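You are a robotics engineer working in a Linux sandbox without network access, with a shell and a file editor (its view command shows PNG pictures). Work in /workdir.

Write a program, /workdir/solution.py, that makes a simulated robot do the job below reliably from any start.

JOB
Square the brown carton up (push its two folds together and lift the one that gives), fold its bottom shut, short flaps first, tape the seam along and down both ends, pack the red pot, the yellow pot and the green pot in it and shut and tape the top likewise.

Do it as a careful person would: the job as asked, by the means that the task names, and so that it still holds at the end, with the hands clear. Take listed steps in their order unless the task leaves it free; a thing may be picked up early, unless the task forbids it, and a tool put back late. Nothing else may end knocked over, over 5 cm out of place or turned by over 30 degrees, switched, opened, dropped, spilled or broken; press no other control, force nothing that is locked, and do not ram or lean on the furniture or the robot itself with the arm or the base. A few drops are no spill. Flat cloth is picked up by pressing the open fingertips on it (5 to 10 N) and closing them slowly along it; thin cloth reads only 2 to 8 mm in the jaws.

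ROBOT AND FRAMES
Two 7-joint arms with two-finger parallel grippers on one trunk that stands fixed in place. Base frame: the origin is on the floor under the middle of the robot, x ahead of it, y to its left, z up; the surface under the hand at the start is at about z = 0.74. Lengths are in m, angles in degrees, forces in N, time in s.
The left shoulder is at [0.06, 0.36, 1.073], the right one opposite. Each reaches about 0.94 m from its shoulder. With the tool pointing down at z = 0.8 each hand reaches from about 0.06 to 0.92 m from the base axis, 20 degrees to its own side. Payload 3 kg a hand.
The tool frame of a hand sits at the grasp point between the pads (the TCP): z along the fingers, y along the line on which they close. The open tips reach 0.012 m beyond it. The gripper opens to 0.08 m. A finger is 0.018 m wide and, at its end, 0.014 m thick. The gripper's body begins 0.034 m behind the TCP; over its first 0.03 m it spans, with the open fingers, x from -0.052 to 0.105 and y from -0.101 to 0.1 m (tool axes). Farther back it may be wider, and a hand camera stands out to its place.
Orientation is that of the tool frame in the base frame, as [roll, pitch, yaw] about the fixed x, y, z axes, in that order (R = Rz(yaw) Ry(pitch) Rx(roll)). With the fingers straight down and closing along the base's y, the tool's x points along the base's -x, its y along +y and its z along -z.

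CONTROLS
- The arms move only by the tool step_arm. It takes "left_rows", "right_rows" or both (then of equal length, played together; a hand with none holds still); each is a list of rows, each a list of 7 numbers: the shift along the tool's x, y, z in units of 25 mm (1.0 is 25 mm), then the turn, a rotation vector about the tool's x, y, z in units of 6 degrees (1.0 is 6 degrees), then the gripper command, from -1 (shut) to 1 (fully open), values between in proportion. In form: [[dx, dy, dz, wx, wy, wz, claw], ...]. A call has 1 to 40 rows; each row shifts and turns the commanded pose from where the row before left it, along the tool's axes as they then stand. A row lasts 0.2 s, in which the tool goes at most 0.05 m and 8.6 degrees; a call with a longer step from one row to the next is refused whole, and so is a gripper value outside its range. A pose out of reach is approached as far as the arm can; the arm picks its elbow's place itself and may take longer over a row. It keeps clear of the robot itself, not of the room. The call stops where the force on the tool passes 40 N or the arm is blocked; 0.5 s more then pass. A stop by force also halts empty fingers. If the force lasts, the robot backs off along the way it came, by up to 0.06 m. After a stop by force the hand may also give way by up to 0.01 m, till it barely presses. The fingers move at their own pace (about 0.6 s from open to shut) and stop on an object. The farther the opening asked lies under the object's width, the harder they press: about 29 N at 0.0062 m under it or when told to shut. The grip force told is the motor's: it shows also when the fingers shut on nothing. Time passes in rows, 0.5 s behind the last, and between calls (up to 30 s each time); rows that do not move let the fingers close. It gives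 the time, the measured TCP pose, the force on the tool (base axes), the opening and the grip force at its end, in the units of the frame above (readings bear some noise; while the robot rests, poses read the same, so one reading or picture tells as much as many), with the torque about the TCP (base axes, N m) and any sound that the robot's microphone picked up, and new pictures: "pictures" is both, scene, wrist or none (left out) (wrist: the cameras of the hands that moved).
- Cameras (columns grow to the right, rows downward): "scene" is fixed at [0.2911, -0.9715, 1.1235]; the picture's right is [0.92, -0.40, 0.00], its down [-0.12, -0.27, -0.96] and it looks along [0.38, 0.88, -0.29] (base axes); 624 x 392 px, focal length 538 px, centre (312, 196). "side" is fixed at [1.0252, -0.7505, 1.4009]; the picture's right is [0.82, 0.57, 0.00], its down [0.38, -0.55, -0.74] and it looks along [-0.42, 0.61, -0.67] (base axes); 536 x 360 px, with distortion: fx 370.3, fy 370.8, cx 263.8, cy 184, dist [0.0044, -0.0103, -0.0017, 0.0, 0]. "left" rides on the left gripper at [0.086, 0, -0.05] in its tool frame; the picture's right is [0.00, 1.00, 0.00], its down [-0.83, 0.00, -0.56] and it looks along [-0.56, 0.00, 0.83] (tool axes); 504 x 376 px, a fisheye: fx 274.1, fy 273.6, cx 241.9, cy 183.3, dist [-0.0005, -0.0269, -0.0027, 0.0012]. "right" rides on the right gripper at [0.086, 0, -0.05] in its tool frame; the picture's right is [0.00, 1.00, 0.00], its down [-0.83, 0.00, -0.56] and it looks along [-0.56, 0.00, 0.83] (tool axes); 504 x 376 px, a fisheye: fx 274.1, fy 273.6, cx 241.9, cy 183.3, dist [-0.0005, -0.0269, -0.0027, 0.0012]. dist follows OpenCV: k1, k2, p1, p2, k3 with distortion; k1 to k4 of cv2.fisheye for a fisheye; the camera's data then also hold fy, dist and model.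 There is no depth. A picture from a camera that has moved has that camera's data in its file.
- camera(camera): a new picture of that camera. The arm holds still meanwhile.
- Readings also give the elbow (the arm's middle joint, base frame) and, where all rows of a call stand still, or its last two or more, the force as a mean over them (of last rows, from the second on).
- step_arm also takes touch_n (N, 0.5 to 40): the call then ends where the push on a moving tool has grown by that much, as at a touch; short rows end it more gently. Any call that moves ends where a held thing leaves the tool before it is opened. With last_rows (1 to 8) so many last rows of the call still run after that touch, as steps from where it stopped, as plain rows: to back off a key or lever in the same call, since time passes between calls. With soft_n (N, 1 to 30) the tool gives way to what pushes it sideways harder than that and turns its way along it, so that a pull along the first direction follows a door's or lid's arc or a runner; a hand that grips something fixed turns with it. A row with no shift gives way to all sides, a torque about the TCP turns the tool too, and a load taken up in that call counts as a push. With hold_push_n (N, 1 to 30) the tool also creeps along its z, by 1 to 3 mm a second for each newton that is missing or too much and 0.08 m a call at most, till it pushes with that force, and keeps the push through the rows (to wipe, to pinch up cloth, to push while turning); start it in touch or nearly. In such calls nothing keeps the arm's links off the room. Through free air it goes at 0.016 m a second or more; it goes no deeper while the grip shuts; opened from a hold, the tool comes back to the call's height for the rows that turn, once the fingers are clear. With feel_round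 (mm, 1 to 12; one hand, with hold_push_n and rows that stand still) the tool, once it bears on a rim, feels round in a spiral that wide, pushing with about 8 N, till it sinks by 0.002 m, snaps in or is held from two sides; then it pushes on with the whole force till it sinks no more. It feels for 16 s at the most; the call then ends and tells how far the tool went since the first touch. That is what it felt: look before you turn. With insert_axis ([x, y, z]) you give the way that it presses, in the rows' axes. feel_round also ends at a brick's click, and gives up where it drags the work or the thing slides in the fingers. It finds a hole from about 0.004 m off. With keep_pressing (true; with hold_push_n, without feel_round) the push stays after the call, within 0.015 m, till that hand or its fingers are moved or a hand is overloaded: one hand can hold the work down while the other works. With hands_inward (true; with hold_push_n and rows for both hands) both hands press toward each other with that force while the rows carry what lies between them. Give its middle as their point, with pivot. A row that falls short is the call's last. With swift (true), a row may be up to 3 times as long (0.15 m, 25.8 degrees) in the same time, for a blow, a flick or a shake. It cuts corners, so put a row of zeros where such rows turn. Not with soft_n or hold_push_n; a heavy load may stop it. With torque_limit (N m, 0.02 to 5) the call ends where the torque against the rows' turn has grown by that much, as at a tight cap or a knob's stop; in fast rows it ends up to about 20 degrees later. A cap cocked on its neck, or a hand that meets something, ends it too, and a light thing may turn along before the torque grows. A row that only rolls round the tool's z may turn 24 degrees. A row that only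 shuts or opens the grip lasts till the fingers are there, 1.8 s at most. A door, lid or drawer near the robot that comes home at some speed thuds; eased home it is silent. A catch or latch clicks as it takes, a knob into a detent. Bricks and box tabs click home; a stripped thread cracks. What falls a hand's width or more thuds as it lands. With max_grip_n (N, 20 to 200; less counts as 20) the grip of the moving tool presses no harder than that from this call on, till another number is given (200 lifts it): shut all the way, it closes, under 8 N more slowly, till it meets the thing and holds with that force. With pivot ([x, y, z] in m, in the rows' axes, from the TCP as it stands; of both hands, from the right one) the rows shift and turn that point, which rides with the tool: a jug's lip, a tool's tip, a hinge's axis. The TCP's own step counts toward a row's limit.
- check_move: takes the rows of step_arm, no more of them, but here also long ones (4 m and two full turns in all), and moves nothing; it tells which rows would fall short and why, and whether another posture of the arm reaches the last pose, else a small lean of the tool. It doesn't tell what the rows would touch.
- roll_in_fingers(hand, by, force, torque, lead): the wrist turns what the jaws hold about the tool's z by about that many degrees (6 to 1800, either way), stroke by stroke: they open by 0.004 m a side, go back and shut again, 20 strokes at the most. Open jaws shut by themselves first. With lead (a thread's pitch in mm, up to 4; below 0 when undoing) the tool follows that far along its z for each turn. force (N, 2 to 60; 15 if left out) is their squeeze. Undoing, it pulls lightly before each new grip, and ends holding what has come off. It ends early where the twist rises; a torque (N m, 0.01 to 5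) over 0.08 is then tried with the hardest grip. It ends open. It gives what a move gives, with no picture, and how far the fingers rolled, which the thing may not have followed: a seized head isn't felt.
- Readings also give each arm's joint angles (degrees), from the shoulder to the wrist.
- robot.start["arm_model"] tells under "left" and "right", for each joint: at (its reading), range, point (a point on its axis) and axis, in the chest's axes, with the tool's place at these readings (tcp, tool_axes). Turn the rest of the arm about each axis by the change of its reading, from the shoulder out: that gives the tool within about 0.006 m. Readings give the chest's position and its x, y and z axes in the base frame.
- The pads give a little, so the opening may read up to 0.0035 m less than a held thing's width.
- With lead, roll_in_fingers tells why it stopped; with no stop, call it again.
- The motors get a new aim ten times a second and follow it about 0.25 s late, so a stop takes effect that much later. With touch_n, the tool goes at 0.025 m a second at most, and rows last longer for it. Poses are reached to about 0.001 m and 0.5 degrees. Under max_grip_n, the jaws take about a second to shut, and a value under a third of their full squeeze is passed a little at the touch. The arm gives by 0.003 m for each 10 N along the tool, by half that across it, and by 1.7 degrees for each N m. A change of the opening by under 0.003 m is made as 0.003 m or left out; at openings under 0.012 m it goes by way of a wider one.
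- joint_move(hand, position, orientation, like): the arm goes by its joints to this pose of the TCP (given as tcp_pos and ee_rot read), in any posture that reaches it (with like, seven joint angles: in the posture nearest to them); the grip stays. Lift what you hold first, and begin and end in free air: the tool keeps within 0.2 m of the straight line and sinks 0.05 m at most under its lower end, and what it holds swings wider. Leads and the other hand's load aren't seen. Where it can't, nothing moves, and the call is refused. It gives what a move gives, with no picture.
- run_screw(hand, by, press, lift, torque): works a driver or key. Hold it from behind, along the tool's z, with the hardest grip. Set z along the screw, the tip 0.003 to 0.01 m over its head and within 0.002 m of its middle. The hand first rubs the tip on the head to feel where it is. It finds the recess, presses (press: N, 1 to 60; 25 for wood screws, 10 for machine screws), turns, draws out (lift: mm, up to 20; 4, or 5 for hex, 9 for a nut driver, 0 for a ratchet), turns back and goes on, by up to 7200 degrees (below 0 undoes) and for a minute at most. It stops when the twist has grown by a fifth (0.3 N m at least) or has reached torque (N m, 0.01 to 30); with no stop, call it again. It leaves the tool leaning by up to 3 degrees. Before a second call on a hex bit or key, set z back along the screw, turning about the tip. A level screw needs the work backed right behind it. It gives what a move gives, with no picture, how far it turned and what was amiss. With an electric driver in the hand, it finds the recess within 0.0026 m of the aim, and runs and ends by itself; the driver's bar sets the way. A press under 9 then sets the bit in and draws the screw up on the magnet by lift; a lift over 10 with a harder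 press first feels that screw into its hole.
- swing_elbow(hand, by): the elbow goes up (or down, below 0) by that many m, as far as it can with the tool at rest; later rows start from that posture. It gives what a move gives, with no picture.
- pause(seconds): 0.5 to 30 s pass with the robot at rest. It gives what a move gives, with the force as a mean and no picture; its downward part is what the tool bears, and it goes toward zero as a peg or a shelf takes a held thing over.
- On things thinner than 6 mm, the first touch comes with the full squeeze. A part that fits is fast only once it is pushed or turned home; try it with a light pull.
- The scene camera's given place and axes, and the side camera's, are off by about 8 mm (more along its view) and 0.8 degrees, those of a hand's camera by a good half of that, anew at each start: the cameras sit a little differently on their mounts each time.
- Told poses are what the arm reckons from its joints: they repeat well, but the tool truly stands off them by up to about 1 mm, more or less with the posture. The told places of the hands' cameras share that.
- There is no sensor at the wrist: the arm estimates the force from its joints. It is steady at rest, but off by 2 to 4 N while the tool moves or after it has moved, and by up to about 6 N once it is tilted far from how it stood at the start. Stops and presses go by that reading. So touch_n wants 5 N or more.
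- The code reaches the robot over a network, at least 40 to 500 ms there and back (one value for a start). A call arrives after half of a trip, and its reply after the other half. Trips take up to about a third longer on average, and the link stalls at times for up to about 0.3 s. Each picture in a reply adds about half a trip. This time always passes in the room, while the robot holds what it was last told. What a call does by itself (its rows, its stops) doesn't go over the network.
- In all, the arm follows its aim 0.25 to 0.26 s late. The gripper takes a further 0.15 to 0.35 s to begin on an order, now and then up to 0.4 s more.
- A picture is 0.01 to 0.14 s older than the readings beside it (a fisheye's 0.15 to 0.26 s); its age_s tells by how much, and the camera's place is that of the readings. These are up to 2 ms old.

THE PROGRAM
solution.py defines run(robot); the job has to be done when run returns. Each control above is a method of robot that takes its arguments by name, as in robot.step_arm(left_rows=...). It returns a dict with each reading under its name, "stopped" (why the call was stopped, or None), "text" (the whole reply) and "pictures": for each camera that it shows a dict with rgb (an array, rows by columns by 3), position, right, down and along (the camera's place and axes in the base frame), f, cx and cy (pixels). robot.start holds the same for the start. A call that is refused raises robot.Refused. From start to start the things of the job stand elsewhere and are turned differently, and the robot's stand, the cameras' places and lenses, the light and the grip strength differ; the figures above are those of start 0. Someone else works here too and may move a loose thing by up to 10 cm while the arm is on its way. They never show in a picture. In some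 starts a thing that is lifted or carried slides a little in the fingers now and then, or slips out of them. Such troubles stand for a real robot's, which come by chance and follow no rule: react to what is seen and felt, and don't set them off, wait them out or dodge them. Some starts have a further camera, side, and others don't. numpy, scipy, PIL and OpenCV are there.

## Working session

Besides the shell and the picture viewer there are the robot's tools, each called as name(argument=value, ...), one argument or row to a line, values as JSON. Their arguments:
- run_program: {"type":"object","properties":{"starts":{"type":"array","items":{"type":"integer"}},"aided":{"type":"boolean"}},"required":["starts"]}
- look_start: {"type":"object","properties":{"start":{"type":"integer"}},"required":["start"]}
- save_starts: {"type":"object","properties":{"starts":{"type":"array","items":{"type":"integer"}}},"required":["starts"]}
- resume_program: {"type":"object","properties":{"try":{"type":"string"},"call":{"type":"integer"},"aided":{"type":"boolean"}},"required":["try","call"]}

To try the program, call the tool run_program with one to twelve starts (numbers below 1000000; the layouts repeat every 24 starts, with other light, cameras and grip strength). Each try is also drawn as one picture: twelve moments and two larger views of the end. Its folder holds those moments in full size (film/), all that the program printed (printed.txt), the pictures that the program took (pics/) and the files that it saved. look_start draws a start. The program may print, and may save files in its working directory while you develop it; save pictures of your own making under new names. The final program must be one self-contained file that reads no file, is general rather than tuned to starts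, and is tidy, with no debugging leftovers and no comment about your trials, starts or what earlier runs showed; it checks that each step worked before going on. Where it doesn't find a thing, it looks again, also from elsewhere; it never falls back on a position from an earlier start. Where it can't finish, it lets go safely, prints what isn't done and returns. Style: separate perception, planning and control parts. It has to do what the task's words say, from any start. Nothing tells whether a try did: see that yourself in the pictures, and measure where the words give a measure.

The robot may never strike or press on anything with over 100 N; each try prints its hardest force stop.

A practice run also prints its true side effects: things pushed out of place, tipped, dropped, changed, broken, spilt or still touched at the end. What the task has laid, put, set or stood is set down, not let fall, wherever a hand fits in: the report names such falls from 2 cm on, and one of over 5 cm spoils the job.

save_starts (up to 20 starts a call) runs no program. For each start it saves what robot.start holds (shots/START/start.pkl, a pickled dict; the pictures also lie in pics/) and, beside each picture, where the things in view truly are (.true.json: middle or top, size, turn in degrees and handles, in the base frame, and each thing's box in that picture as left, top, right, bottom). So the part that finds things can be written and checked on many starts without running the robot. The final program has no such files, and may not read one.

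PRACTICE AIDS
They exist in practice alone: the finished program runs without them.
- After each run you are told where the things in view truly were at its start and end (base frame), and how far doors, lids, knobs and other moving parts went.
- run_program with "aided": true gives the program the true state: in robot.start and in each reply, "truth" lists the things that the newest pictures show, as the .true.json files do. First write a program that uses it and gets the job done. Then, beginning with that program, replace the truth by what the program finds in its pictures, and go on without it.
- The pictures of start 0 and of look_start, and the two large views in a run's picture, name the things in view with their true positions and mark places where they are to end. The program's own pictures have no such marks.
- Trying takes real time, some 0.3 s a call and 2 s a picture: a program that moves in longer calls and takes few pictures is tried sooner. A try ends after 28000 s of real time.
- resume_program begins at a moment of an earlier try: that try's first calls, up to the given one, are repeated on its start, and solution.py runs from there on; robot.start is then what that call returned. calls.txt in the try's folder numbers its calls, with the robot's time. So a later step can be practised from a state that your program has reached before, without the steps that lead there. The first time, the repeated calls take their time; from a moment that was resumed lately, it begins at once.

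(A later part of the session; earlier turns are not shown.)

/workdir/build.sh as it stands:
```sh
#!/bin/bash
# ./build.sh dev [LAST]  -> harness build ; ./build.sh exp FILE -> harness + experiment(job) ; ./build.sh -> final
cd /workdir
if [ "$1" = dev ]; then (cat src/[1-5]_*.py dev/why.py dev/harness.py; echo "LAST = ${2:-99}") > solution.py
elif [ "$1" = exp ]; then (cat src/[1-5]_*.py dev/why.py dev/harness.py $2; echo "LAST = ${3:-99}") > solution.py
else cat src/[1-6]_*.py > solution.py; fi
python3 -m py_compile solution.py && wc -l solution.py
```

```bash
cd /workdir; tail -n +421 src/3_planning.py
```

```text
    """The tool pose that looks at the target from that side, `tilt` off the vertical."""
    back = heading(azimuth) * sind(tilt) + Z * cosd(tilt)
    axes = leaning(heading(azimuth), tilt - 30)
    return Pose(target + distance * back - axes @ vec(0.086, 0, -0.05), axes, opening)


def overview(forward=0.0):
    """Poses from which the two hand cameras see the whole table."""
    return {"left": [Pose(vec(0.42 + forward, 0.14, 1.16), DOWN, OPEN)],
            "right": [Pose(vec(0.42 + forward, -0.38, 1.16), DOWN, OPEN)]}


def views_of(target, azimuth, tilt, distance):
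    """Camera poses for that view, then for ones less and less like it."""
    for aside, steeper in itertools.product((0, 15, -15, 30, -30, 50, -50), (0, 10)):
        yield camera_pose(target, azimuth + aside, tilt - steeper, distance)


def end_views(box):
    """For each hand, poses from which it sees an end of the box."""
    return {hand: views_of(box.point(side * LENGTH / 2, z=box.rim - 0.03), box.yaw + azimuth, 50, 0.3)
            for hand, side, azimuth in (("left", -1, 150), ("right", 1, -45))}


def stand_off(place):
    """Where the hands wait, with the work place in view of both."""
    middle = place.point(z=TABLE + 0.1)
    return {"left": [camera_pose(middle, 125, 36, 0.44)], "right": [camera_pose(middle, -125, 36, 0.44)]}


def make_room(place):
    """Where the right hand waits while the left one leans over the box."""
    return {"right": [shifted(stand_off(place)["right"][0], -0.15 * Y)]}


def drag(flat, goal):
    """Flat fingertips on the carton's middle slide it over the table."""
    def press(tube, height):
        return tips_at(tube.point(0.09, z=TABLE + 0.0119 + height), leaning(-tube.left, 0), OPEN)

    phases = {"over": [press(flat, 0.11)], "near": [press(flat, 0.01)], "press": [press(flat, -0.002)],
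              "slide": [press(goal, -0.002)], "off": [press(goal, 0.11)]}
    return {name: {"right": way} for name, way in phases.items()}


def square_up(tube):
    """The folds are pushed together and the right one lifted; then it is bent well past square."""
    way = tube.ahead
    fold, hinge = tube.point(-LENGTH / 2, z=TABLE + CARD), tube.point(LENGTH / 2, z=TABLE + CARD)

    def brace(angle, push, up=0.0):
        lean = np.interp(angle, (30, 40, 60), (0, 5, 20))
        axes = leaning(-way, lean)
        tip = fold + (push - 0.0058 * sind(lean)) * way + (0.018 * sind(lean) - 0.0015 + up) * Z
        return tips_at(tip + 0.009 * axes[:, 0], axes, 0.05)

    def lift(angle, push, up=0.0):
        edge = hinge + WIDTH * (way * cosd(angle) + Z * max(0, sind(angle) - 0.035))
        return tips_at(edge + (0.009 - push) * way + (up - 0.0015) * Z, leaning(way, 0), 0.05)

    def straddle(angle, push, down=0.0):
        axes = frame(-Z * cosd(15) - way * sind(15), -tube.left)
        ridge = hinge + WIDTH * (way * cosd(angle) + Z * sind(angle)) + CARD * Z
        depth = OPEN * sind(15)
        out = CARD * sind(angle) - depth * math.tan(math.radians(min(15, 90 - angle)))
        return tips_at(ridge - (depth + down) * Z + (out - push) * way + OPEN / 2 * axes[:, 1], axes, OPEN)

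    def pressed(angle, push):
        """The ridge is pressed down so that the carton does not slide once the left hand has gone."""
        return straddle(angle, push, np.interp(angle, (17, 40, 65, 82, 110, 138), (-0.004, 0, 0.002, 0.009, 0.009, 0.003)))

    if tube.skew < 12:
        first = [(tube.skew, 0), (tube.skew, 0.015), (12, 0.013), (20, 0.007), (30, 0.005), (45, 0.004), (55, 0.003)]
        rest, phases = 17, {
            "over": {"left": [brace(0, -0.012, 0.1)], "right": [lift(tube.skew, -0.012, 0.1)]},
            "beside": {"left": [brace(0, -0.012, up) for up in (0.02, 0)],
                       "right": [lift(tube.skew, -0.012, up) for up in (0.02, 0)]},
            "start": {"left": [brace(0, push) for _, push in first[:4]], "right": [lift(*step) for step in first[:4]]},
            "lift": {"left": [brace(0, push) for _, push in first[4:]], "right": [lift(*step) for step in first[4:]]},
            "ease": {"right": [lift(45, 0), lift(30, 0), lift(15, 0), lift(15, -0.02), lift(15, -0.02, 0.05)]},
            "straddle": {"right": [straddle(17, -0.015, -0.04), straddle(17, -0.015, -0.004)]}}
    else:
        rest = tube.skew
        phases = {name: {"left": [brace(rest, -0.012, up)], "right": [straddle(rest, -0.015, -0.004 - up)]}
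                  for name, up in (("over", 0.1), ("beside", 0))}
    rising = np.linspace(rest, 82, 8)
    return {
        **phases,
        "raise": {"left": [brace(angle, 0.0025) for angle in rising], "right": [pressed(angle, 0.0025) for angle in rising]},
        "release": {"left": [brace(82, -0.01, 0.002), brace(82, -0.03, 0.02)]},
        "aside": {"left": [brace(0, -0.06, 0.06), brace(0, -0.06, 0.1), brace(0, -0.14, 0.22)]},
        "bend": {"right": [pressed(angle, 0.001) for angle in range(90, 139, 8)]},
        "back": {"right": [straddle(angle, 0, 0.002) for angle in range(130, 69, -10)] + [straddle(60, -0.02, -0.04)]},
        "off": {"right": [straddle(60, -0.02, -0.12)]},
    }


def stand_up(tube, place):
    """The upper bottom flap is pinched, and the tube swung on end and set at the work place."""
    forward, reach = tube.left, HEIGHT + 2 * FLAP - 0.018
    pinch = tube.point(WIDTH * cosd(tube.skew), 0.018 - HEIGHT / 2 - FLAP, TABLE + 1.5 * CARD + WIDTH * sind(tube.skew))
    level = frame(forward, tube.ahead)
    end = place.point(-WIDTH / 2 * cosd(tube.skew), -WIDTH / 2, TABLE + reach - 0.001)
    swing = [Pose(at_height(pinch + (end - pinch) * (1 - cosd(tilt)), TABLE + 0.022 + reach * sind(tilt) + WIDTH * cosd(tilt)),
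                  frame(forward * cosd(tilt) - Z * sind(tilt), tube.ahead), 0) for tilt in range(0, 91, 10)]
    upright = leaning(-place.ahead, 0)
    return {
        "over": {"right": [Pose(pinch - 0.08 * forward + 0.12 * Z, frame(forward - 0.6 * Z, tube.ahead), 0.05)]},
        "reach": {"right": [Pose(pinch - 0.06 * forward, level, 0.05), Pose(pinch, level, 0.05)]},
        "swing": {"right": swing + [Pose(end + 0.02 * Z, upright, 0)]},
        "set": {"right": [Pose(end, upright, 0)]},
        "off": {"right": [Pose(end + 0.02 * Z, upright, 0.03), Pose(end + 0.1 * Z, upright, 0.03)]},
    }


def fold_short_flaps(box):
    """One finger of each hand bends a short flap down into the box, so that it stays level."""
    def push(side, inward, height, opening):
        tip = box.point(side * (LENGTH / 2 + 0.0155 - inward + opening / 2), z=box.rim - SHORT_DROP + height + 0.0019)
        return tips_at(tip, leaning(-side * box.left, 12), opening)

    phases = {
        "over": [(-0.018, 0.13, 0.02)],
        "beside": [(-0.018, 0.05, 0.02)],
        "fold": [(0, 0.05, 0.03), (0.01, 0.048, 0.045), (0.02, 0.044, 0.06), (0.03, 0.035, OPEN),
                 (0.034, 0.02, OPEN), (0.034, 0.002, OPEN)],
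        "bend": [(0.034, -0.037, OPEN), (0.026, -0.037, OPEN)],
        "off": [(0.034, -0.035, OPEN), (0.034, 0.03, OPEN), (0.02, 0.13, OPEN)],
    }
    return {name: mirrored(push, steps, left=-1) for name, steps in phases.items()}


def flap_axes(box, side, angle):
    """A long flap's hinge, the way to its free edge and its outer normal."""
    out = side * box.left
    return (box.point(z=box.rim) + (WIDTH + CARD) / 2 * out,
            Z * cosd(angle) - out * sind(angle), out * cosd(angle) + Z * sind(angle))


def fold_long_flaps(box):
    """Both hands crease the long flaps down onto the short ones."""
    def push(side, angle, lean=35, along=0.055, off=0.0, up=0.0):
        hinge, way, normal = flap_axes(box, side, angle)
        axes = leaning(side * box.left, lean)
        if angle < 0:
            tip = hinge + FLAP * way + CARD / 2 * normal + (0.0095 + off) * side * box.left - 0.023 * Z
        else:
            tip = hinge + along * way + (0.002 + off) * normal + 0.009 * axes[:, 0] * np.clip(8 * axes[:, 0] @ normal, -1, 1)
        return tips_at(tip + up * Z, axes, 0.05)

    first = min(*box.long_flaps, -1)
    phases = {
        "over": [(first, 0, 0.055, 0.015, 0.08)],
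        "beside": [(first, 0, 0.055, 0.015)],
        "fold": [(angle, 0) for angle in np.linspace(first, -1, 5)] + [
            (0, 0), (10, 5), (20, 20), (30,), (45,), (60,), (75, 35, 0.05), (90, 35, 0.05)],
        "off": [(75, 35, 0.05), (60,), (45,), (30,), (15,), (15, 35, 0.11, 0.02)],
    }
    return {name: mirrored(push, steps) for name, steps in phases.items()}


def spread_long_flaps(box):
    """Both hands bend the long flaps outward, so that a hand fits between them."""
    def push(side, angle, along=0.055, off=0.0):
        hinge, way, normal = flap_axes(box, side, -angle)
        axes = leaning(side * box.left, 10)
        tip = hinge + along * way - (CARD / 2 + off) * normal - 0.009 * axes[:, 0] * np.clip(8 * axes[:, 0] @ normal, -1, 1)
        return tips_at(tip, axes, 0.05)

    phases = {
        "over": [(20, 0.17)],
        "inside": [(0, 0.11, 0.015), (0, 0.055, 0.015)],
        "bend": [(angle,) for angle in range(0, 106, 15)],
        "off": [(90,), (75,), (60,), (45,), (30,), (30, 0.2)],
    }
    return {name: mirrored(push, steps) for name, steps in phases.items()}


def turn_over(box):
    """The box is clamped between the fingertips; the right hand turns it about the left one."""
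    def pivot(z, squeeze):
        axes = frame(-box.left * cosd(8) - Z * sind(8), Z)
        return tips_at(box.point(0, WIDTH / 2 + CARD + 0.00125 - squeeze, z - 0.009), axes, 0)

    def crank(z, squeeze, angle):
        side, tilt = turn(box.left, angle) @ -Z, 8 * cosd(angle)
        axes = frame(box.left * cosd(tilt) + side * sind(tilt), side)
        return tips_at(box.point(0, squeeze - WIDTH / 2 - CARD - 0.009 * abs(sind(tilt)), z), axes, OPEN)

    grasp = box.rim - 0.062
    high, low = grasp + 0.06, TABLE + 0.0635
    phases = {
        "over": [(grasp + 0.12, -0.05, 0)],
        "beside": [(grasp, -0.02, 0)],
        "clamp": [(grasp, 0.008, 0)],
        "lift": [(high, 0.008, 0)],
        "turn": [(high, 0.008, angle) for angle in range(15, 181, 15)],
        "set": [(low, 0.008, 180)],
        "off": [(low, -0.02, 180), (low + 0.16, -0.05, 180)],
    }
    return {name: {"left": [pivot(*step[:2]) for step in steps], "right": [crank(*step) for step in steps]}
            for name, steps in phases.items()}


def handle_gun(gun):
    """The right hand comes down on the gun's handle; "set" is the same with the gun in it."""
    grip = Pose(gun.point(GUN_GRIP, z=GUN_MIDDLE), leaning(-gun.ahead, 0), 0.06)
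    phases = {"over": [shifted(grip, 0.12 * Z)], "grip": [shifted(grip, 0.04 * Z), grip],
              "lift": [shifted(grip, 0.08 * Z, 0)], "back": [shifted(grip, 0.15 * Z, 0)],
              "lower": [shifted(grip, 0.03 * Z, 0)], "set": [shifted(grip, 0 * Z, 0)], "off": [shifted(grip, 0.12 * Z)]}
    return {name: {"right": way} for name, way in phases.items()}


ROLLER_IN_HAND = vec(GUN_GRIP - ROLLER[0], -0.034, 0)


def over_seam(box, along, up, aside=0.0):
    """The pose with one finger over each long flap, wide of their edges while these stand up."""
    return Pose(box.point(along, aside, box.rim + up), leaning(-box.ahead, 0), 0.07 if up < 0.03 else OPEN)


def slide_box(box, goal):
    """The left fingers press on the middle of the lid and slide the box over the table."""
    phases = {"over": [(box, 0.12)], "near": [(box, 0.075)], "slide": [(box, 0.035), (box, 0.0055), (goal, 0.0055)],
              "off": [(goal, 0.12)]}
    return {name: {"left": [over_seam(where, 0, up) for where, up in steps]} for name, steps in phases.items()}


def hold_flaps(box):
    """The left fingers press both long flaps down at the near end."""
    phases = {"over": [(0.12,)], "near": [(0.075,)], "press": [(0.035,), (0.0055,)], "off": [(0.044,), (0.124, 0.15)]}
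    return {name: {"left": [over_seam(box, -0.08, *step) for step in steps]} for name, steps in phases.items()}


def hold_box(box):
    """The left fingers press on the lid beside the seam."""
    def press(up, aside=0.0):
        return tips_at(box.point(0.02, 0.058 + aside, box.rim + 0.0067 + up), leaning(box.left, 35), OPEN)
    return {"over": {"left": [press(0.1, 0.08)]}, "near": {"left": [press(0.015)]}, "press": {"left": [press(-0.01)]},
            "off": {"left": [press(0.09, 0.1)]}}


@dataclass
class Taping:
    """The gun rolls up the far end, along the seam and down the near end, where it cuts.

    The more it is tilted at the far end, the less the roller's push twists it in the fingers.
    It rounds the near edge widely, since the tape's pull may have drawn the box that way.
    """
    box: Box
    tilt: float                 # at the far end
    sag: float = 0.0            # by how much the gun has turned in the fingers under its weight
    far: float = 0.0            # how much farther out than expected the roller met each face
    top: float = 0.0
    near: float = 0.005

    REACH = LENGTH / 2 + 0.0155

    def roller_at(self, along, up, tilt):
        """The pose with the roller there, from the middle of the lid; tilt 0 hangs the gun upright."""
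        axes = frame(self.box.left, Z * cosd(tilt) + self.box.ahead * sind(tilt))
        point = self.box.point(along, z=self.box.rim + CARD / 2 + self.top + up) - axes @ ROLLER_IN_HAND
        return Pose(point, axes @ turn(Y, -self.sag), 0)

    def plan(self):
        def at_far(out, up, tilt=self.tilt):
            return self.roller_at(self.REACH + out, up, tilt)

        def at_near(out, up, tilt=-60):
            return self.roller_at(-self.REACH - out, up, tilt)

        def cut(tilt):
            return at_near(near + max(0, 0.023 * cosd(tilt) + 0.014 * sind(tilt) - 0.012), tail, tilt)

        far, near, tail = self.far - 0.003, self.near - 0.005, -0.05
        slide = -0.8 * self.far * math.tan(math.radians(self.tilt + 11))     # pushed harder, the roller slides down
        phases = {
            "over": [shifted(at_far(0.025, 0.04, 0), -0.06 * self.box.left)],
            "beside": [at_far(0.012, 0.01, self.tilt / 2)],
            "ready": [at_far(0.008, -0.045)],
            "low": [at_far(far, slide - 0.045)],
            "middle": [at_far(far - 0.001, slide - 0.027)],
            "high": [at_far(far - 0.002, min(slide - 0.009, -0.002))],
            "rise": [at_far(far - 0.002, -0.002), at_far(far - 0.004, 0.008), at_far(min(far - 0.008, -0.014), 0.017),
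                     at_far(-0.0255, 0.017, -5)],
            "top": [at_far(-0.0285, 0.006, -10)],
            "begin": [self.roller_at(0.05, 0.006, -10)],
            "seam": [self.roller_at(-0.05, 0.006, -10), at_near(-0.0225, 0.006, -15)],
            "round": [at_near(-0.0215, 0.016, -20), at_near(0, 0.017), at_near(0.014, 0.008), at_near(0.014, -0.017)],
            "near": [at_near(near, -0.017)],
            "down": [at_near(near, tail)],
            "cut": [cut(tilt) for tilt in (-50, -46, -43, -40, -37, -34)],
            "off": [at_near(near + 0.04, tail, -40), at_near(near + 0.04, 0.07, -25)],
        }
        return {name: {"right": way} for name, way in phases.items()}

    def beginning(self):
        """The part of the way during which the left hand holds the flaps."""
        plan = self.plan()
        return joined(plan, list(plan)[:list(plan).index("seam")])

    def together(self):
        """How many poses of the planned path that part takes."""
        ways = self.beginning()
        return len(subdivide({"right": ways["right"][0]}, ways, *PLANNING_STEP)["right"])


def take_pot(pot, axes, grip_height, lift, hand):
    """A pot is gripped from above and lifted."""
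    grip = Pose(pot.point(z=TABLE + grip_height), axes, 0.074)
    phases = {"over": [shifted(grip, 0.085 * Z)], "grip": [shifted(grip, 0.04 * Z), grip],
              "lift": [shifted(grip, lift * Z, 0)]}
    return {name: {hand: way} for name, way in phases.items()}


def put_pot(foot, axes, grip_height, lift, hand):
    """The pot in the hand is set with its foot there, coming from `lift` above the table."""
    rest = Pose(foot + grip_height * Z, axes, 0)
    high = TABLE + lift - foot[2]
    phases = {"carry": [shifted(rest, high * Z)], "lower": [shifted(rest, min(high, 0.022) * Z)], "set": [rest],
              "off": [shifted(rest, 0.002 * Z, 0.068), shifted(rest, max(high, 0.085) * Z, 0.068)]}
    return {name: {hand: way} for name, way in phases.items()}


GRIP_YAWS = (180, 210, 150, 240, 120, 270, 90, 300, 60, 330, 30, 0)


def parking_moves(scene, colour, spot):
    """Ways to take a pot to the spot, the plainest first. It is kept low where the way is free."""
    line = np.linspace(scene.pots[colour].point(z=TABLE + 0.035), spot.point(z=TABLE + 0.035), 20)
    others = Obstacles([solid for name, other in scene.pots.items() if name != colour for solid in pot_solids(other)])
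    lift = 0.017 if others.gap(np.c_[line, np.full(20, POT_RADIUS)]) > 0.03 else 0.047

    def move(hand, lean, yaw, more, pot):
        return {**take_pot(pot, leaning(heading(yaw), lean), 0.027, lift, hand),
                **put_pot(spot.point(), leaning(heading(yaw + more), lean), 0.027, lift, hand)}

    for (hand, lean), yaw, more in itertools.product(
            [("left", 0), ("left", -20), ("right", 0), ("right", -20), ("left", -38), ("right", -38)], GRIP_YAWS, (0, 45, -45)):
        yield functools.partial(move, hand, lean, yaw, more)


# The pots stand in a zigzag across the middle of the box, out of the short flaps' swing. The hand
# nearly fills the box, so it leans to get there: (along, left, side of the camera, lean away from it).
PACKING = [(-0.0205, 0.046, 1, 31), (-0.0205, -0.046, -1, 31), (0.0205, 0.0, -1, 15)]
PACKING_GRIP, PACKING_LIFT, PACKING_TILT = 0.035, 0.185, 13


def fetching_moves(box, number):
    """Ways to take a pot with the lean that it needs in the box, the plainest first."""
    _, _, side, lean = PACKING[number]
    for turned in (0, -30, 30, -60, 60, -90, 90, -120, 120, -150, 150, 180):
        axes = leaning(heading(box.yaw + 90 * side + turned), -lean)
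        yield functools.partial(take_pot, axes=axes, grip_height=PACKING_GRIP, lift=PACKING_LIFT, hand="left")


def packing_move(box, number):
    """The pot goes in upright between the short flaps, and tilts its foot out to its place."""
    along, left, side, lean = PACKING[number]

    def held(height, share, opening=0.0):
        tilt = turn(box.left, -math.copysign(PACKING_TILT * share, along))
        foot = box.point(along * share, left * (0.75 + 0.25 * share), TABLE + height + POT_RADIUS * sind(PACKING_TILT))
        return Pose(foot + PACKING_GRIP * tilt[:, 2], tilt @ leaning(side * box.left, -lean), opening)

    phases = {"carry": [held(0.24, 0)], "lower": [held(0.09, 0), held(0.052, 1), held(0.023, 1)],
              "set": [held(0.0045, 1)],
              "off": [held(height, share, 0.076) for height, share in ((0.0045, 1), (0.052, 1), (0.09, 0), (0.24, 0))]}
    return {name: {"left": way} for name, way in phases.items()}
```

```bash
cd /workdir; python3 tools/summ.py 89 2>&1 | grep -v "low score" | cut -c1-220 | head -80; ./build.sh; python3 -m pyflakes solution.py 2>&1 | head
```

```text
##### 089_start107
   15@387 #457 == done
##### 089_start117
   0@0 #18 dq11
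   15@380 #449 == done
##### 089_start119
   10@305 #312 find_pot red None
   10@305 #312 !! TROUBLE the red pot has moved
   15@418 #487 == done
##### 089_start104
   15@345 #419 == done
##### 089_start103
   15@403 #476 == done
##### 089_start100
   15@384 #457 == done
##### 089_start116
   15@388 #462 == done
##### 089_start111
   1@25 #37 !! TROUBLE the red pot has moved
   15@420 #490 == done
##### 089_start115
   1@25 #56 !! TROUBLE the green pot has moved
   7@222 #246 !! TROUBLE a move was cut short: stopped (right hand): the held thing left the tool; the commanded pose is now the measured one
   15@468 #537 == done
##### 089_start110
   10@254 #263 !! TROUBLE the red pot has moved
   15@371 #442 == done
##### 089_start114
   15@387 #457 == done
##### 089_start102
   15@405 #474 == done
2097 solution.py
python3.13: No module named pyflakes
```

run_program(
  starts=[120,121,122,123,124,125,126,127,128,129,130,131],
  aided=false,
)

```text
start 120: the program ran to its end; ended at 880 s after 463 calls; force stops 0; side effects: none; picture: runs/090_start120/film.png
truly, at the start (base frame, m): brown carton middle [0.647, -0.251, 0.742], turned -72.0 degrees; red pot middle [0.556, -0.073, 0.76], turned -54.0 degrees; brown carton inside top [0.605, -0.264, 0.818], turned -72.0 degrees; yellow pot middle [0.594, 0.06, 0.76], turned -157.0 degrees; green pot middle [0.672, -0.059, 0.76], turned -122.0 degrees; brown carton left bottom flap middle [0.556, -0.243, 0.748], turned to 0.0 degrees (shut 90.0, open 0.0); brown carton front bottom flap middle [0.563, -0.278, 0.742], turned to 0.0 degrees (shut 90.0, open 0.0); brown carton back bottom flap middle [0.608, -0.421, 0.751], turned to 0.0 degrees (shut 90.0, open 0.0); brown carton left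 wall middle [0.637, -0.217, 0.748], turned to 2.0 degrees (shut 90.0, open 0.0); brown carton right bottom flap middle [0.622, -0.453, 0.744], turned to -0.0 degrees (shut 90.0, open 0.0); brown carton back wall middle [0.693, -0.394, 0.751], turned to 178.0 degrees (shut 90.0, open 0.0); brown carton left top flap middle [0.718, -0.192, 0.748], turned to 0.0 degrees (shut 90.0, open 0.0); brown carton front top flap middle [0.732, -0.224, 0.742], turned to 0.0 degrees (shut 90.0, open 0.0); brown carton back top flap middle [0.777, -0.367, 0.751], turned to 0.0 degrees (shut 90.0, open 0.0)
truly, at the end (base frame, m): brown carton middle [0.599, 0.033, 0.792], turned -14.0 degrees; red pot middle [0.575, 0.009, 0.765], turned 56.0 degrees; brown carton inside top [0.58, -0.041, 0.748], turned -14.0 degrees; yellow pot middle [0.553, -0.081, 0.766], turned -125.0 degrees; green pot middle [0.597, -0.044, 0.765], turned -117.0 degrees; brown carton left top flap middle [0.51, -0.024, 0.839], turned to 90.0 degrees (shut 90.0, open 0.0); brown carton front top flap middle [0.589, -0.004, 0.843], turned to 90.3 degrees (shut 90.0, open 0.0); brown carton back top flap middle [0.573, -0.08, 0.843], turned to 90.2 degrees (shut 90.0, open 0.0); brown carton left wall middle [0.473, -0.015, 0.792], turned to 89.0 degrees (shut 90.0, open 0.0); brown carton back wall middle [0.564, -0.117, 0.792], turned to 91.0 degrees (shut 90.0, open 0.0); brown carton right top flap middle [0.653, -0.06, 0.839], turned to 90.0 degrees (shut 90.0, open 0.0); brown carton left bottom flap middle [0.51, -0.024, 0.745], turned to 89.7 degrees (shut 90.0, open 0.0); brown carton front bottom flap middle [0.589, -0.004, 0.742], turned to 90.0 degrees (shut 90.0, open 0.0); brown carton back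 bottom flap middle [0.573, -0.08, 0.742], turned to 90.0 degrees (shut 90.0, open 0.0)
truly, parts that move: brown carton left bottom flap turns from 90 (shut) to 0 (open) degrees: 0 at the start, 0 to 161.8 on the way, 89.7 at the end; brown carton front bottom flap turns from 90 (shut) to 0 (open) degrees: 0 at the start, -3.1 to 90.4 on the way, 90 at the end; brown carton back bottom flap turns from 90 (shut) to 0 (open) degrees: 0 at the start, -3 to 90.4 on the way, 90 at the end; brown carton left wall turns from 90 (shut) to 0 (open) degrees: 2 at the start, 2 to 135 on the way, 89 at the end; brown carton right bottom flap turns from 90 (shut) to 0 (open) degrees: -0 at the start, -0 to 162.1 on the way, 89.7 at the end; brown carton back wall turns from 90 (shut) to 0 (open) degrees: 178 at the start, 45 to 178 on the way, 91 at the end; brown carton left top flap turns from 90 (shut) to 0 (open) degrees: 0 at the start, 0 to 161.8 on the way, 90 at the end; brown carton front top flap turns from 90 (shut) to 0 (open) degrees: 0 at the start, -102.5 to 90.4 on the way, 90.3 at the end
The pots are packed, and the carton is taped at its bottom and its top.

start 121: the program ran to its end; ended at 287 s after 208 calls; force stops 1, the hardest at 40 N; side effects: none; picture: runs/090_start121/film.png
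truly, at the start (base frame, m): brown carton middle [0.736, -0.131, 0.742], turned -88.0 degrees; red pot middle [0.787, 0.044, 0.76], turned 31.0 degrees; brown carton inside top [0.692, -0.132, 0.818], turned -88.0 degrees; yellow pot middle [0.673, 0.036, 0.76], turned -179.0 degrees; green pot middle [0.786, 0.161, 0.76], turned 45.0 degrees; brown carton back bottom flap middle [0.654, -0.284, 0.751], turned to 0.0 degrees (shut 90.0, open 0.0); brown carton right bottom flap middle [0.659, -0.319, 0.744], turned to -0.0 degrees (shut 90.0, open 0.0); brown carton front bottom flap middle [0.647, -0.134, 0.742], turned to 0.0 degrees (shut 90.0, open 0.0); brown carton back wall middle [0.742, -0.28, 0.751], turned to 178.0 degrees (shut 90.0, open 0.0); brown carton left bottom flap middle [0.65, -0.099, 0.748], turned to 0.0 degrees (shut 90.0, open 0.0); brown carton right wall middle [0.744, -0.316, 0.744], turned to 2.0 degrees (shut 90.0, open 0.0); brown carton left wall middle [0.735, -0.095, 0.748], turned to 2.0 degrees (shut 90.0, open 0.0); brown carton back top flap middle [0.831, -0.277, 0.751], turned to 0.0 degrees (shut 90.0, open 0.0); brown carton right top flap middle [0.829, -0.312, 0.744], turned to -0.0 degrees (shut 90.0, open 0.0); brown carton front top flap middle [0.825, -0.127, 0.742], turned to 0.0 degrees (shut 90.0, open 0.0); red tape gun middle [0.785, -0.493, 0.769], turned -10.0 degrees
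truly, at the end (base frame, m): brown carton middle [0.668, -0.113, 0.742], turned -90.0 degrees; red pot middle [0.844, 0.24, 0.76], turned 31.0 degrees; brown carton inside top [0.623, -0.112, 0.818], turned -90.0 degrees; yellow pot middle [0.619, 0.21, 0.76], turned -179.0 degrees; green pot middle [0.814, 0.15, 0.76], turned 45.0 degrees; brown carton left wall middle [0.668, -0.073, 0.771], turned to 19.9 degrees (shut 90.0, open 0.0); brown carton left top flap middle [0.753, -0.073, 0.771], turned to 0.0 degrees (shut 90.0, open 0.0); brown carton back wall middle [0.667, -0.254, 0.797], turned to 160.1 degrees (shut 90.0, open 0.0); brown carton right wall middle [0.666, -0.294, 0.768], turned to 19.9 degrees (shut 90.0, open 0.0); brown carton back top flap middle [0.755, -0.254, 0.797], turned to 0.0 degrees (shut 90.0, open 0.0); brown carton right top flap middle [0.751, -0.295, 0.767], turned to -0.1 degrees (shut 90.0, open 0.0); brown carton left bottom flap middle [0.583, -0.072, 0.771], turned to 0.0 degrees (shut 90.0, open 0.0); brown carton back bottom flap middle [0.578, -0.253, 0.797], turned to 0.0 degrees (shut 90.0, open 0.0); brown carton right bottom flap middle [0.581, -0.293, 0.767], turned to -0.1 degrees (shut 90.0, open 0.0); red tape gun middle [0.785, -0.493, 0.769], turned -10.0 degrees; brown carton front top flap middle [0.757, -0.114, 0.742], turned to 0.1 degrees (shut 90.0, open 0.0)
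truly, parts that move: brown carton back bottom flap turns from 90 (shut) to 0 (open) degrees: 0 at the start, 0 to 0 on the way, 0 at the end; brown carton right bottom flap turns from 90 (shut) to 0 (open) degrees: -0 at the start, -0.1 to -0 on the way, -0.1 at the end; brown carton front bottom flap turns from 90 (shut) to 0 (open) degrees: 0 at the start, 0 to 0.1 on the way, -0 at the end; brown carton back wall turns from 90 (shut) to 0 (open) degrees: 178 at the start, 108.3 to 178 on the way, 160.1 at the end; brown carton left bottom flap turns from 90 (shut) to 0 (open) degrees: 0 at the start, 0 to 0 on the way, 0 at the end; brown carton right wall turns from 90 (shut) to 0 (open) degrees: 2 at the start, 2 to 71.7 on the way, 19.9 at the end; brown carton left wall turns from 90 (shut) to 0 (open) degrees: 2 at the start, 2 to 71.7 on the way, 19.9 at the end; brown carton back top flap turns from 90 (shut) to 0 (open) degrees: 0 at the start, 0 to 0 on the way, 0 at the end
A move was cut short: stopped in row 23 (right hand): the force on the tool passed its limit at 40 n (the readings are from after the stop); the commanded pose is now the measured one.
The carton has moved.
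The carton has moved.
The carton has moved.
The carton has moved.
Not done: square the carton up, stand it on end, fold the short bottom flaps, fold the long bottom flaps, tape the bottom, turn it over, open its top, pack the red pot, pack the yellow pot, pack the green pot, fold the short top flaps, fold the long top flaps, tape the top.

start 122: the program ran to its end; ended at 770 s after 457 calls; force stops 0; side effects: none; picture: runs/090_start122/film.png
truly, at the start (base frame, m): brown carton middle [0.704, -0.125, 0.742], turned -111.0 degrees; red pot middle [0.609, 0.155, 0.76], turned -20.0 degrees; brown carton inside top [0.662, -0.109, 0.818], turned -111.0 degrees; yellow pot middle [0.739, 0.076, 0.76], turned 156.0 degrees; green pot middle [0.849, 0.164, 0.76], turned 80.0 degrees; brown carton back wall middle [0.65, -0.265, 0.751], turned to 178.0 degrees (shut 90.0, open 0.0); brown carton back bottom flap middle [0.567, -0.233, 0.751], turned to 0.0 degrees (shut 90.0, open 0.0); brown carton right bottom flap middle [0.558, -0.267, 0.744], turned to -0.0 degrees (shut 90.0, open 0.0); brown carton back top flap middle [0.733, -0.297, 0.751], turned to 0.0 degrees (shut 90.0, open 0.0); brown carton front bottom flap middle [0.621, -0.093, 0.742], turned to 0.0 degrees (shut 90.0, open 0.0); brown carton front top flap middle [0.787, -0.157, 0.742], turned to 0.0 degrees (shut 90.0, open 0.0); brown carton left wall middle [0.717, -0.092, 0.748], turned to 2.0 degrees (shut 90.0, open 0.0); brown carton left bottom flap middle [0.637, -0.062, 0.748], turned to 0.0 degrees (shut 90.0, open 0.0); brown carton left top flap middle [0.796, -0.123, 0.748], turned to 0.0 degrees (shut 90.0, open 0.0); red tape gun middle [0.797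, -0.586, 0.769], turned 21.0 degrees
truly, at the end (base frame, m): brown carton middle [0.631, 0.026, 0.792], turned -15.0 degrees; red pot middle [0.606, -0.001, 0.765], turned 101.0 degrees; brown carton inside top [0.611, -0.048, 0.748], turned -15.0 degrees; yellow pot middle [0.582, -0.09, 0.765], turned 158.0 degrees; green pot middle [0.626, -0.054, 0.765], turned 52.0 degrees; brown carton left top flap middle [0.54, -0.029, 0.839], turned to 90.0 degrees (shut 90.0, open 0.0); brown carton front top flap middle [0.621, -0.011, 0.843], turned to 90.3 degrees (shut 90.0, open 0.0); brown carton back top flap middle [0.601, -0.086, 0.843], turned to 90.2 degrees (shut 90.0, open 0.0); brown carton left wall middle [0.503, -0.019, 0.792], turned to 89.6 degrees (shut 90.0, open 0.0); brown carton right top flap middle [0.682, -0.068, 0.839], turned to 90.1 degrees (shut 90.0, open 0.0); brown carton back wall middle [0.591, -0.123, 0.792], turned to 90.4 degrees (shut 90.0, open 0.0); brown carton left bottom flap middle [0.54, -0.029, 0.745], turned to 89.7 degrees (shut 90.0, open 0.0); brown carton front bottom flap middle [0.621, -0.011, 0.742], turned to 90.0 degrees (shut 90.0, open 0.0); brown carton back bottom flap middle [0.601, -0.086, 0.742], turned to 90.0 degrees (shut 90.0, open 0.0)
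truly, parts that move: brown carton back wall turns from 90 (shut) to 0 (open) degrees: 178 at the start, 45 to 178 on the way, 90.4 at the end; brown carton back bottom flap turns from 90 (shut) to 0 (open) degrees: 0 at the start, -5 to 90.4 on the way, 90 at the end; brown carton right bottom flap turns from 90 (shut) to 0 (open) degrees: -0 at the start, -0 to 160.2 on the way, 89.7 at the end; brown carton back top flap turns from 90 (shut) to 0 (open) degrees: 0 at the start, -102.8 to 90.4 on the way, 90.2 at the end; brown carton front bottom flap turns from 90 (shut) to 0 (open) degrees: 0 at the start, -4.9 to 90.4 on the way, 90 at the end; brown carton front top flap turns from 90 (shut) to 0 (open) degrees: 0 at the start, -101.9 to 90.4 on the way, 90.3 at the end; brown carton left wall turns from 90 (shut) to 0 (open) degrees: 2 at the start, 2 to 135 on the way, 89.6 at the end; brown carton left bottom flap turns from 90 (shut) to 0 (open) degrees: 0 at the start, 0 to 164.4 on the way, 89.7 at the end
The pots are packed, and the carton is taped at its bottom and its top.

start 123: the program ran to its end; ended at 872 s after 469 calls; force stops 0; side effects: none; picture: runs/090_start123/film.png
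truly, at the start (base frame, m): brown carton middle [0.595, -0.156, 0.742], turned -111.0 degrees; red pot middle [0.57, 0.049, 0.76], turned -54.0 degrees; brown carton inside top [0.553, -0.14, 0.818], turned -111.0 degrees; yellow pot middle [0.621, 0.172, 0.76], turned -141.0 degrees; green pot middle [0.475, 0.218, 0.76], turned -13.0 degrees; brown carton back wall middle [0.54, -0.296, 0.751], turned to 178.0 degrees (shut 90.0, open 0.0); brown carton back bottom flap middle [0.458, -0.263, 0.751], turned to 0.0 degrees (shut 90.0, open 0.0); brown carton right wall middle [0.527, -0.328, 0.744], turned to 2.0 degrees (shut 90.0, open 0.0); brown carton back top flap middle [0.623, -0.328, 0.751], turned to 0.0 degrees (shut 90.0, open 0.0); brown carton right bottom flap middle [0.448, -0.297, 0.744], turned to -0.0 degrees (shut 90.0, open 0.0); brown carton right top flap middle [0.607, -0.359, 0.744], turned to -0.0 degrees (shut 90.0, open 0.0); brown carton front bottom flap middle [0.512, -0.124, 0.742], turned to 0.0 degrees (shut 90.0, open 0.0); brown carton left wall middle [0.608, -0.123, 0.748], turned to 2.0 degrees (shut 90.0, open 0.0); brown carton left bottom flap middle [0.529, -0.092, 0.748], turned to 0.0 degrees (shut 90.0, open 0.0); brown carton front top flap middle [0.678, -0.188, 0.742], turned to 0.0 degrees (shut 90.0, open 0.0); brown carton left top flap middle [0.687, -0.154, 0.748], turned to 0.0 degrees (shut 90.0, open 0.0)
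truly, at the end (base frame, m): brown carton middle [0.582, 0.028, 0.792], turned -16.0 degrees; red pot middle [0.56, 0.004, 0.765], turned 69.0 degrees; brown carton inside top [0.562, -0.046, 0.748], turned -16.0 degrees; yellow pot middle [0.535, -0.087, 0.765], turned -137.0 degrees; green pot middle [0.579, -0.05, 0.765], turned -11.0 degrees; brown carton left top flap middle [0.492, -0.026, 0.839], turned to 90.0 degrees (shut 90.0, open 0.0); brown carton front top flap middle [0.572, -0.009, 0.843], turned to 90.3 degrees (shut 90.0, open 0.0); brown carton back top flap middle [0.554, -0.084, 0.843], turned to 90.2 degrees (shut 90.0, open 0.0); brown carton left wall middle [0.455, -0.017, 0.792], turned to 89.0 degrees (shut 90.0, open 0.0); brown carton back wall middle [0.543, -0.121, 0.792], turned to 91.0 degrees (shut 90.0, open 0.0); brown carton right top flap middle [0.634, -0.067, 0.839], turned to 90.0 degrees (shut 90.0, open 0.0); brown carton left bottom flap middle [0.492, -0.026, 0.745], turned to 89.7 degrees (shut 90.0, open 0.0); brown carton right wall middle [0.671, -0.077, 0.792], turned to 89.0 degrees (shut 90.0, open 0.0); brown carton front bottom flap middle [0.572, -0.009, 0.742], turned to 90.0 degrees (shut 90.0, open 0.0); brown carton back bottom flap middle [0.554, -0.084, 0.742], turned to 90.0 degrees (shut 90.0, open 0.0)
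truly, parts that move: brown carton back wall turns from 90 (shut) to 0 (open) degrees: 178 at the start, 45 to 178 on the way, 91 at the end; brown carton back bottom flap turns from 90 (shut) to 0 (open) degrees: 0 at the start, -4.7 to 90.4 on the way, 90 at the end; brown carton right wall turns from 90 (shut) to 0 (open) degrees: 2 at the start, 2 to 135 on the way, 89 at the end; brown carton back top flap turns from 90 (shut) to 0 (open) degrees: 0 at the start, -102.9 to 90.4 on the way, 90.2 at the end; brown carton right bottom flap turns from 90 (shut) to 0 (open) degrees: -0 at the start, -0 to 161.5 on the way, 89.7 at the end; brown carton right top flap turns from 90 (shut) to 0 (open) degrees: -0 at the start, -1.3 to 161 on the way, 90 at the end; brown carton front bottom flap turns from 90 (shut) to 0 (open) degrees: 0 at the start, -4.3 to 90.4 on the way, 90 at the end; brown carton left wall turns from 90 (shut) to 0 (open) degrees: 2 at the start, 2 to 135 on the way, 89 at the end
The pots are packed, and the carton is taped at its bottom and its top.

start 124: the program ran to its end; ended at 844 s after 476 calls; force stops 0; side effects: none; picture: runs/090_start124/film.png
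truly, at the start (base frame, m): brown carton middle [0.696, -0.239, 0.742], turned -86.0 degrees; red pot middle [0.655, -0.051, 0.76], turned 163.0 degrees; brown carton inside top [0.652, -0.242, 0.818], turned -86.0 degrees; yellow pot middle [0.653, 0.148, 0.76], turned -127.0 degrees; green pot middle [0.753, 0.142, 0.76], turned -152.0 degrees; brown carton left bottom flap middle [0.609, -0.21, 0.748], turned to 0.0 degrees (shut 90.0, open 0.0); brown carton front bottom flap middle [0.608, -0.245, 0.742], turned to 0.0 degrees (shut 90.0, open 0.0); brown carton back bottom flap middle [0.618, -0.395, 0.751], turned to 0.0 degrees (shut 90.0, open 0.0); brown carton left wall middle [0.694, -0.204, 0.748], turned to 2.0 degrees (shut 90.0, open 0.0); brown carton right bottom flap middle [0.625, -0.429, 0.744], turned to -0.0 degrees (shut 90.0, open 0.0); brown carton back wall middle [0.707, -0.388, 0.751], turned to 178.0 degrees (shut 90.0, open 0.0); brown carton right wall middle [0.709, -0.424, 0.744], turned to 2.0 degrees (shut 90.0, open 0.0); brown carton left top flap middle [0.779, -0.198, 0.748], turned to 0.0 degrees (shut 90.0, open 0.0); brown carton front top flap middle [0.785, -0.233, 0.742], turned to 0.0 degrees (shut 90.0, open 0.0); brown carton back top flap middle [0.796, -0.382, 0.751], turned to 0.0 degrees (shut 90.0, open 0.0); brown carton right top flap middle [0.794, -0.418, 0.744], turned to -0.0 degrees (shut 90.0, open 0.0)
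truly, at the end (base frame, m): brown carton middle [0.62, 0.029, 0.792], turned -16.0 degrees; red pot middle [0.594, 0.007, 0.766], turned -2.0 degrees; brown carton inside top [0.599, -0.044, 0.748], turned -16.0 degrees; yellow pot middle [0.568, -0.084, 0.766], turned -126.0 degrees; green pot middle [0.614, -0.047, 0.765], turned -113.0 degrees; brown carton left top flap middle [0.529, -0.024, 0.839], turned to 90.0 degrees (shut 90.0, open 0.0); brown carton front top flap middle [0.609, -0.007, 0.843], turned to 90.3 degrees (shut 90.0, open 0.0); brown carton back top flap middle [0.59, -0.082, 0.843], turned to 90.2 degrees (shut 90.0, open 0.0); brown carton left wall middle [0.492, -0.014, 0.792], turned to 89.3 degrees (shut 90.0, open 0.0); brown carton back wall middle [0.579, -0.119, 0.792], turned to 90.7 degrees (shut 90.0, open 0.0); brown carton right top flap middle [0.67, -0.065, 0.839], turned to 90.0 degrees (shut 90.0, open 0.0); brown carton left bottom flap middle [0.529, -0.024, 0.745], turned to 89.7 degrees (shut 90.0, open 0.0); brown carton right wall middle [0.707, -0.076, 0.792], turned to 89.3 degrees (shut 90.0, open 0.0); brown carton front bottom flap middle [0.609, -0.007, 0.742], turned to 90.0 degrees (shut 90.0, open 0.0); brown carton back bottom flap middle [0.59, -0.082, 0.742], turned to 90.0 degrees (shut 90.0, open 0.0)
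truly, parts that move: brown carton left bottom flap turns from 90 (shut) to 0 (open) degrees: 0 at the start, 0 to 164.8 on the way, 89.7 at the end; brown carton front bottom flap turns from 90 (shut) to 0 (open) degrees: 0 at the start, -3.7 to 90.4 on the way, 90 at the end; brown carton back bottom flap turns from 90 (shut) to 0 (open) degrees: 0 at the start, -4.6 to 90.4 on the way, 90 at the end; brown carton left wall turns from 90 (shut) to 0 (open) degrees: 2 at the start, 2 to 135 on the way, 89.3 at the end; brown carton right bottom flap turns from 90 (shut) to 0 (open) degrees: -0 at the start, -0 to 160.5 on the way, 89.7 at the end; brown carton back wall turns from 90 (shut) to 0 (open) degrees: 178 at the start, 45 to 178 on the way, 90.7 at the end; brown carton right wall turns from 90 (shut) to 0 (open) degrees: 2 at the start, 2 to 135 on the way, 89.3 at the end; brown carton left top flap turns from 90 (shut) to 0 (open) degrees: 0 at the start, 0 to 162.3 on the way, 90 at the end
A move was cut short: stopped in row 4 (left hand): the held thing left the tool; the commanded pose is now the measured one.
The pots are packed, and the carton is taped at its bottom and its top.

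start 125: the program ran to its end; ended at 856 s after 515 calls; force stops 0; side effects: none; picture: runs/090_start125/film.png
truly, at the start (base frame, m): brown carton middle [0.694, -0.186, 0.742], turned -78.0 degrees; red pot middle [0.627, -0.023, 0.76], turned 4.0 degrees; brown carton inside top [0.65, -0.195, 0.818], turned -78.0 degrees; yellow pot middle [0.669, 0.147, 0.76], turned 179.0 degrees; green pot middle [0.793, 0.038, 0.76], turned -145.0 degrees; brown carton back bottom flap middle [0.638, -0.351, 0.751], turned to 0.0 degrees (shut 90.0, open 0.0); brown carton right bottom flap middle [0.649, -0.384, 0.744], turned to -0.0 degrees (shut 90.0, open 0.0); brown carton front bottom flap middle [0.607, -0.204, 0.742], turned to 0.0 degrees (shut 90.0, open 0.0); brown carton left bottom flap middle [0.603, -0.169, 0.748], turned to 0.0 degrees (shut 90.0, open 0.0); brown carton back wall middle [0.725, -0.333, 0.751], turned to 178.0 degrees (shut 90.0, open 0.0); brown carton right wall middle [0.732, -0.367, 0.744], turned to 2.0 degrees (shut 90.0, open 0.0); brown carton left wall middle [0.686, -0.152, 0.748], turned to 2.0 degrees (shut 90.0, open 0.0); brown carton back top flap middle [0.812, -0.314, 0.751], turned to 0.0 degrees (shut 90.0, open 0.0); brown carton right top flap middle [0.815, -0.349, 0.744], turned to -0.0 degrees (shut 90.0, open 0.0); brown carton front top flap middle [0.781, -0.168, 0.742], turned to 0.0 degrees (shut 90.0, open 0.0); brown carton left top flap middle [0.77, -0.134, 0.748], turned to 0.0 degrees (shut 90.0, open 0.0)
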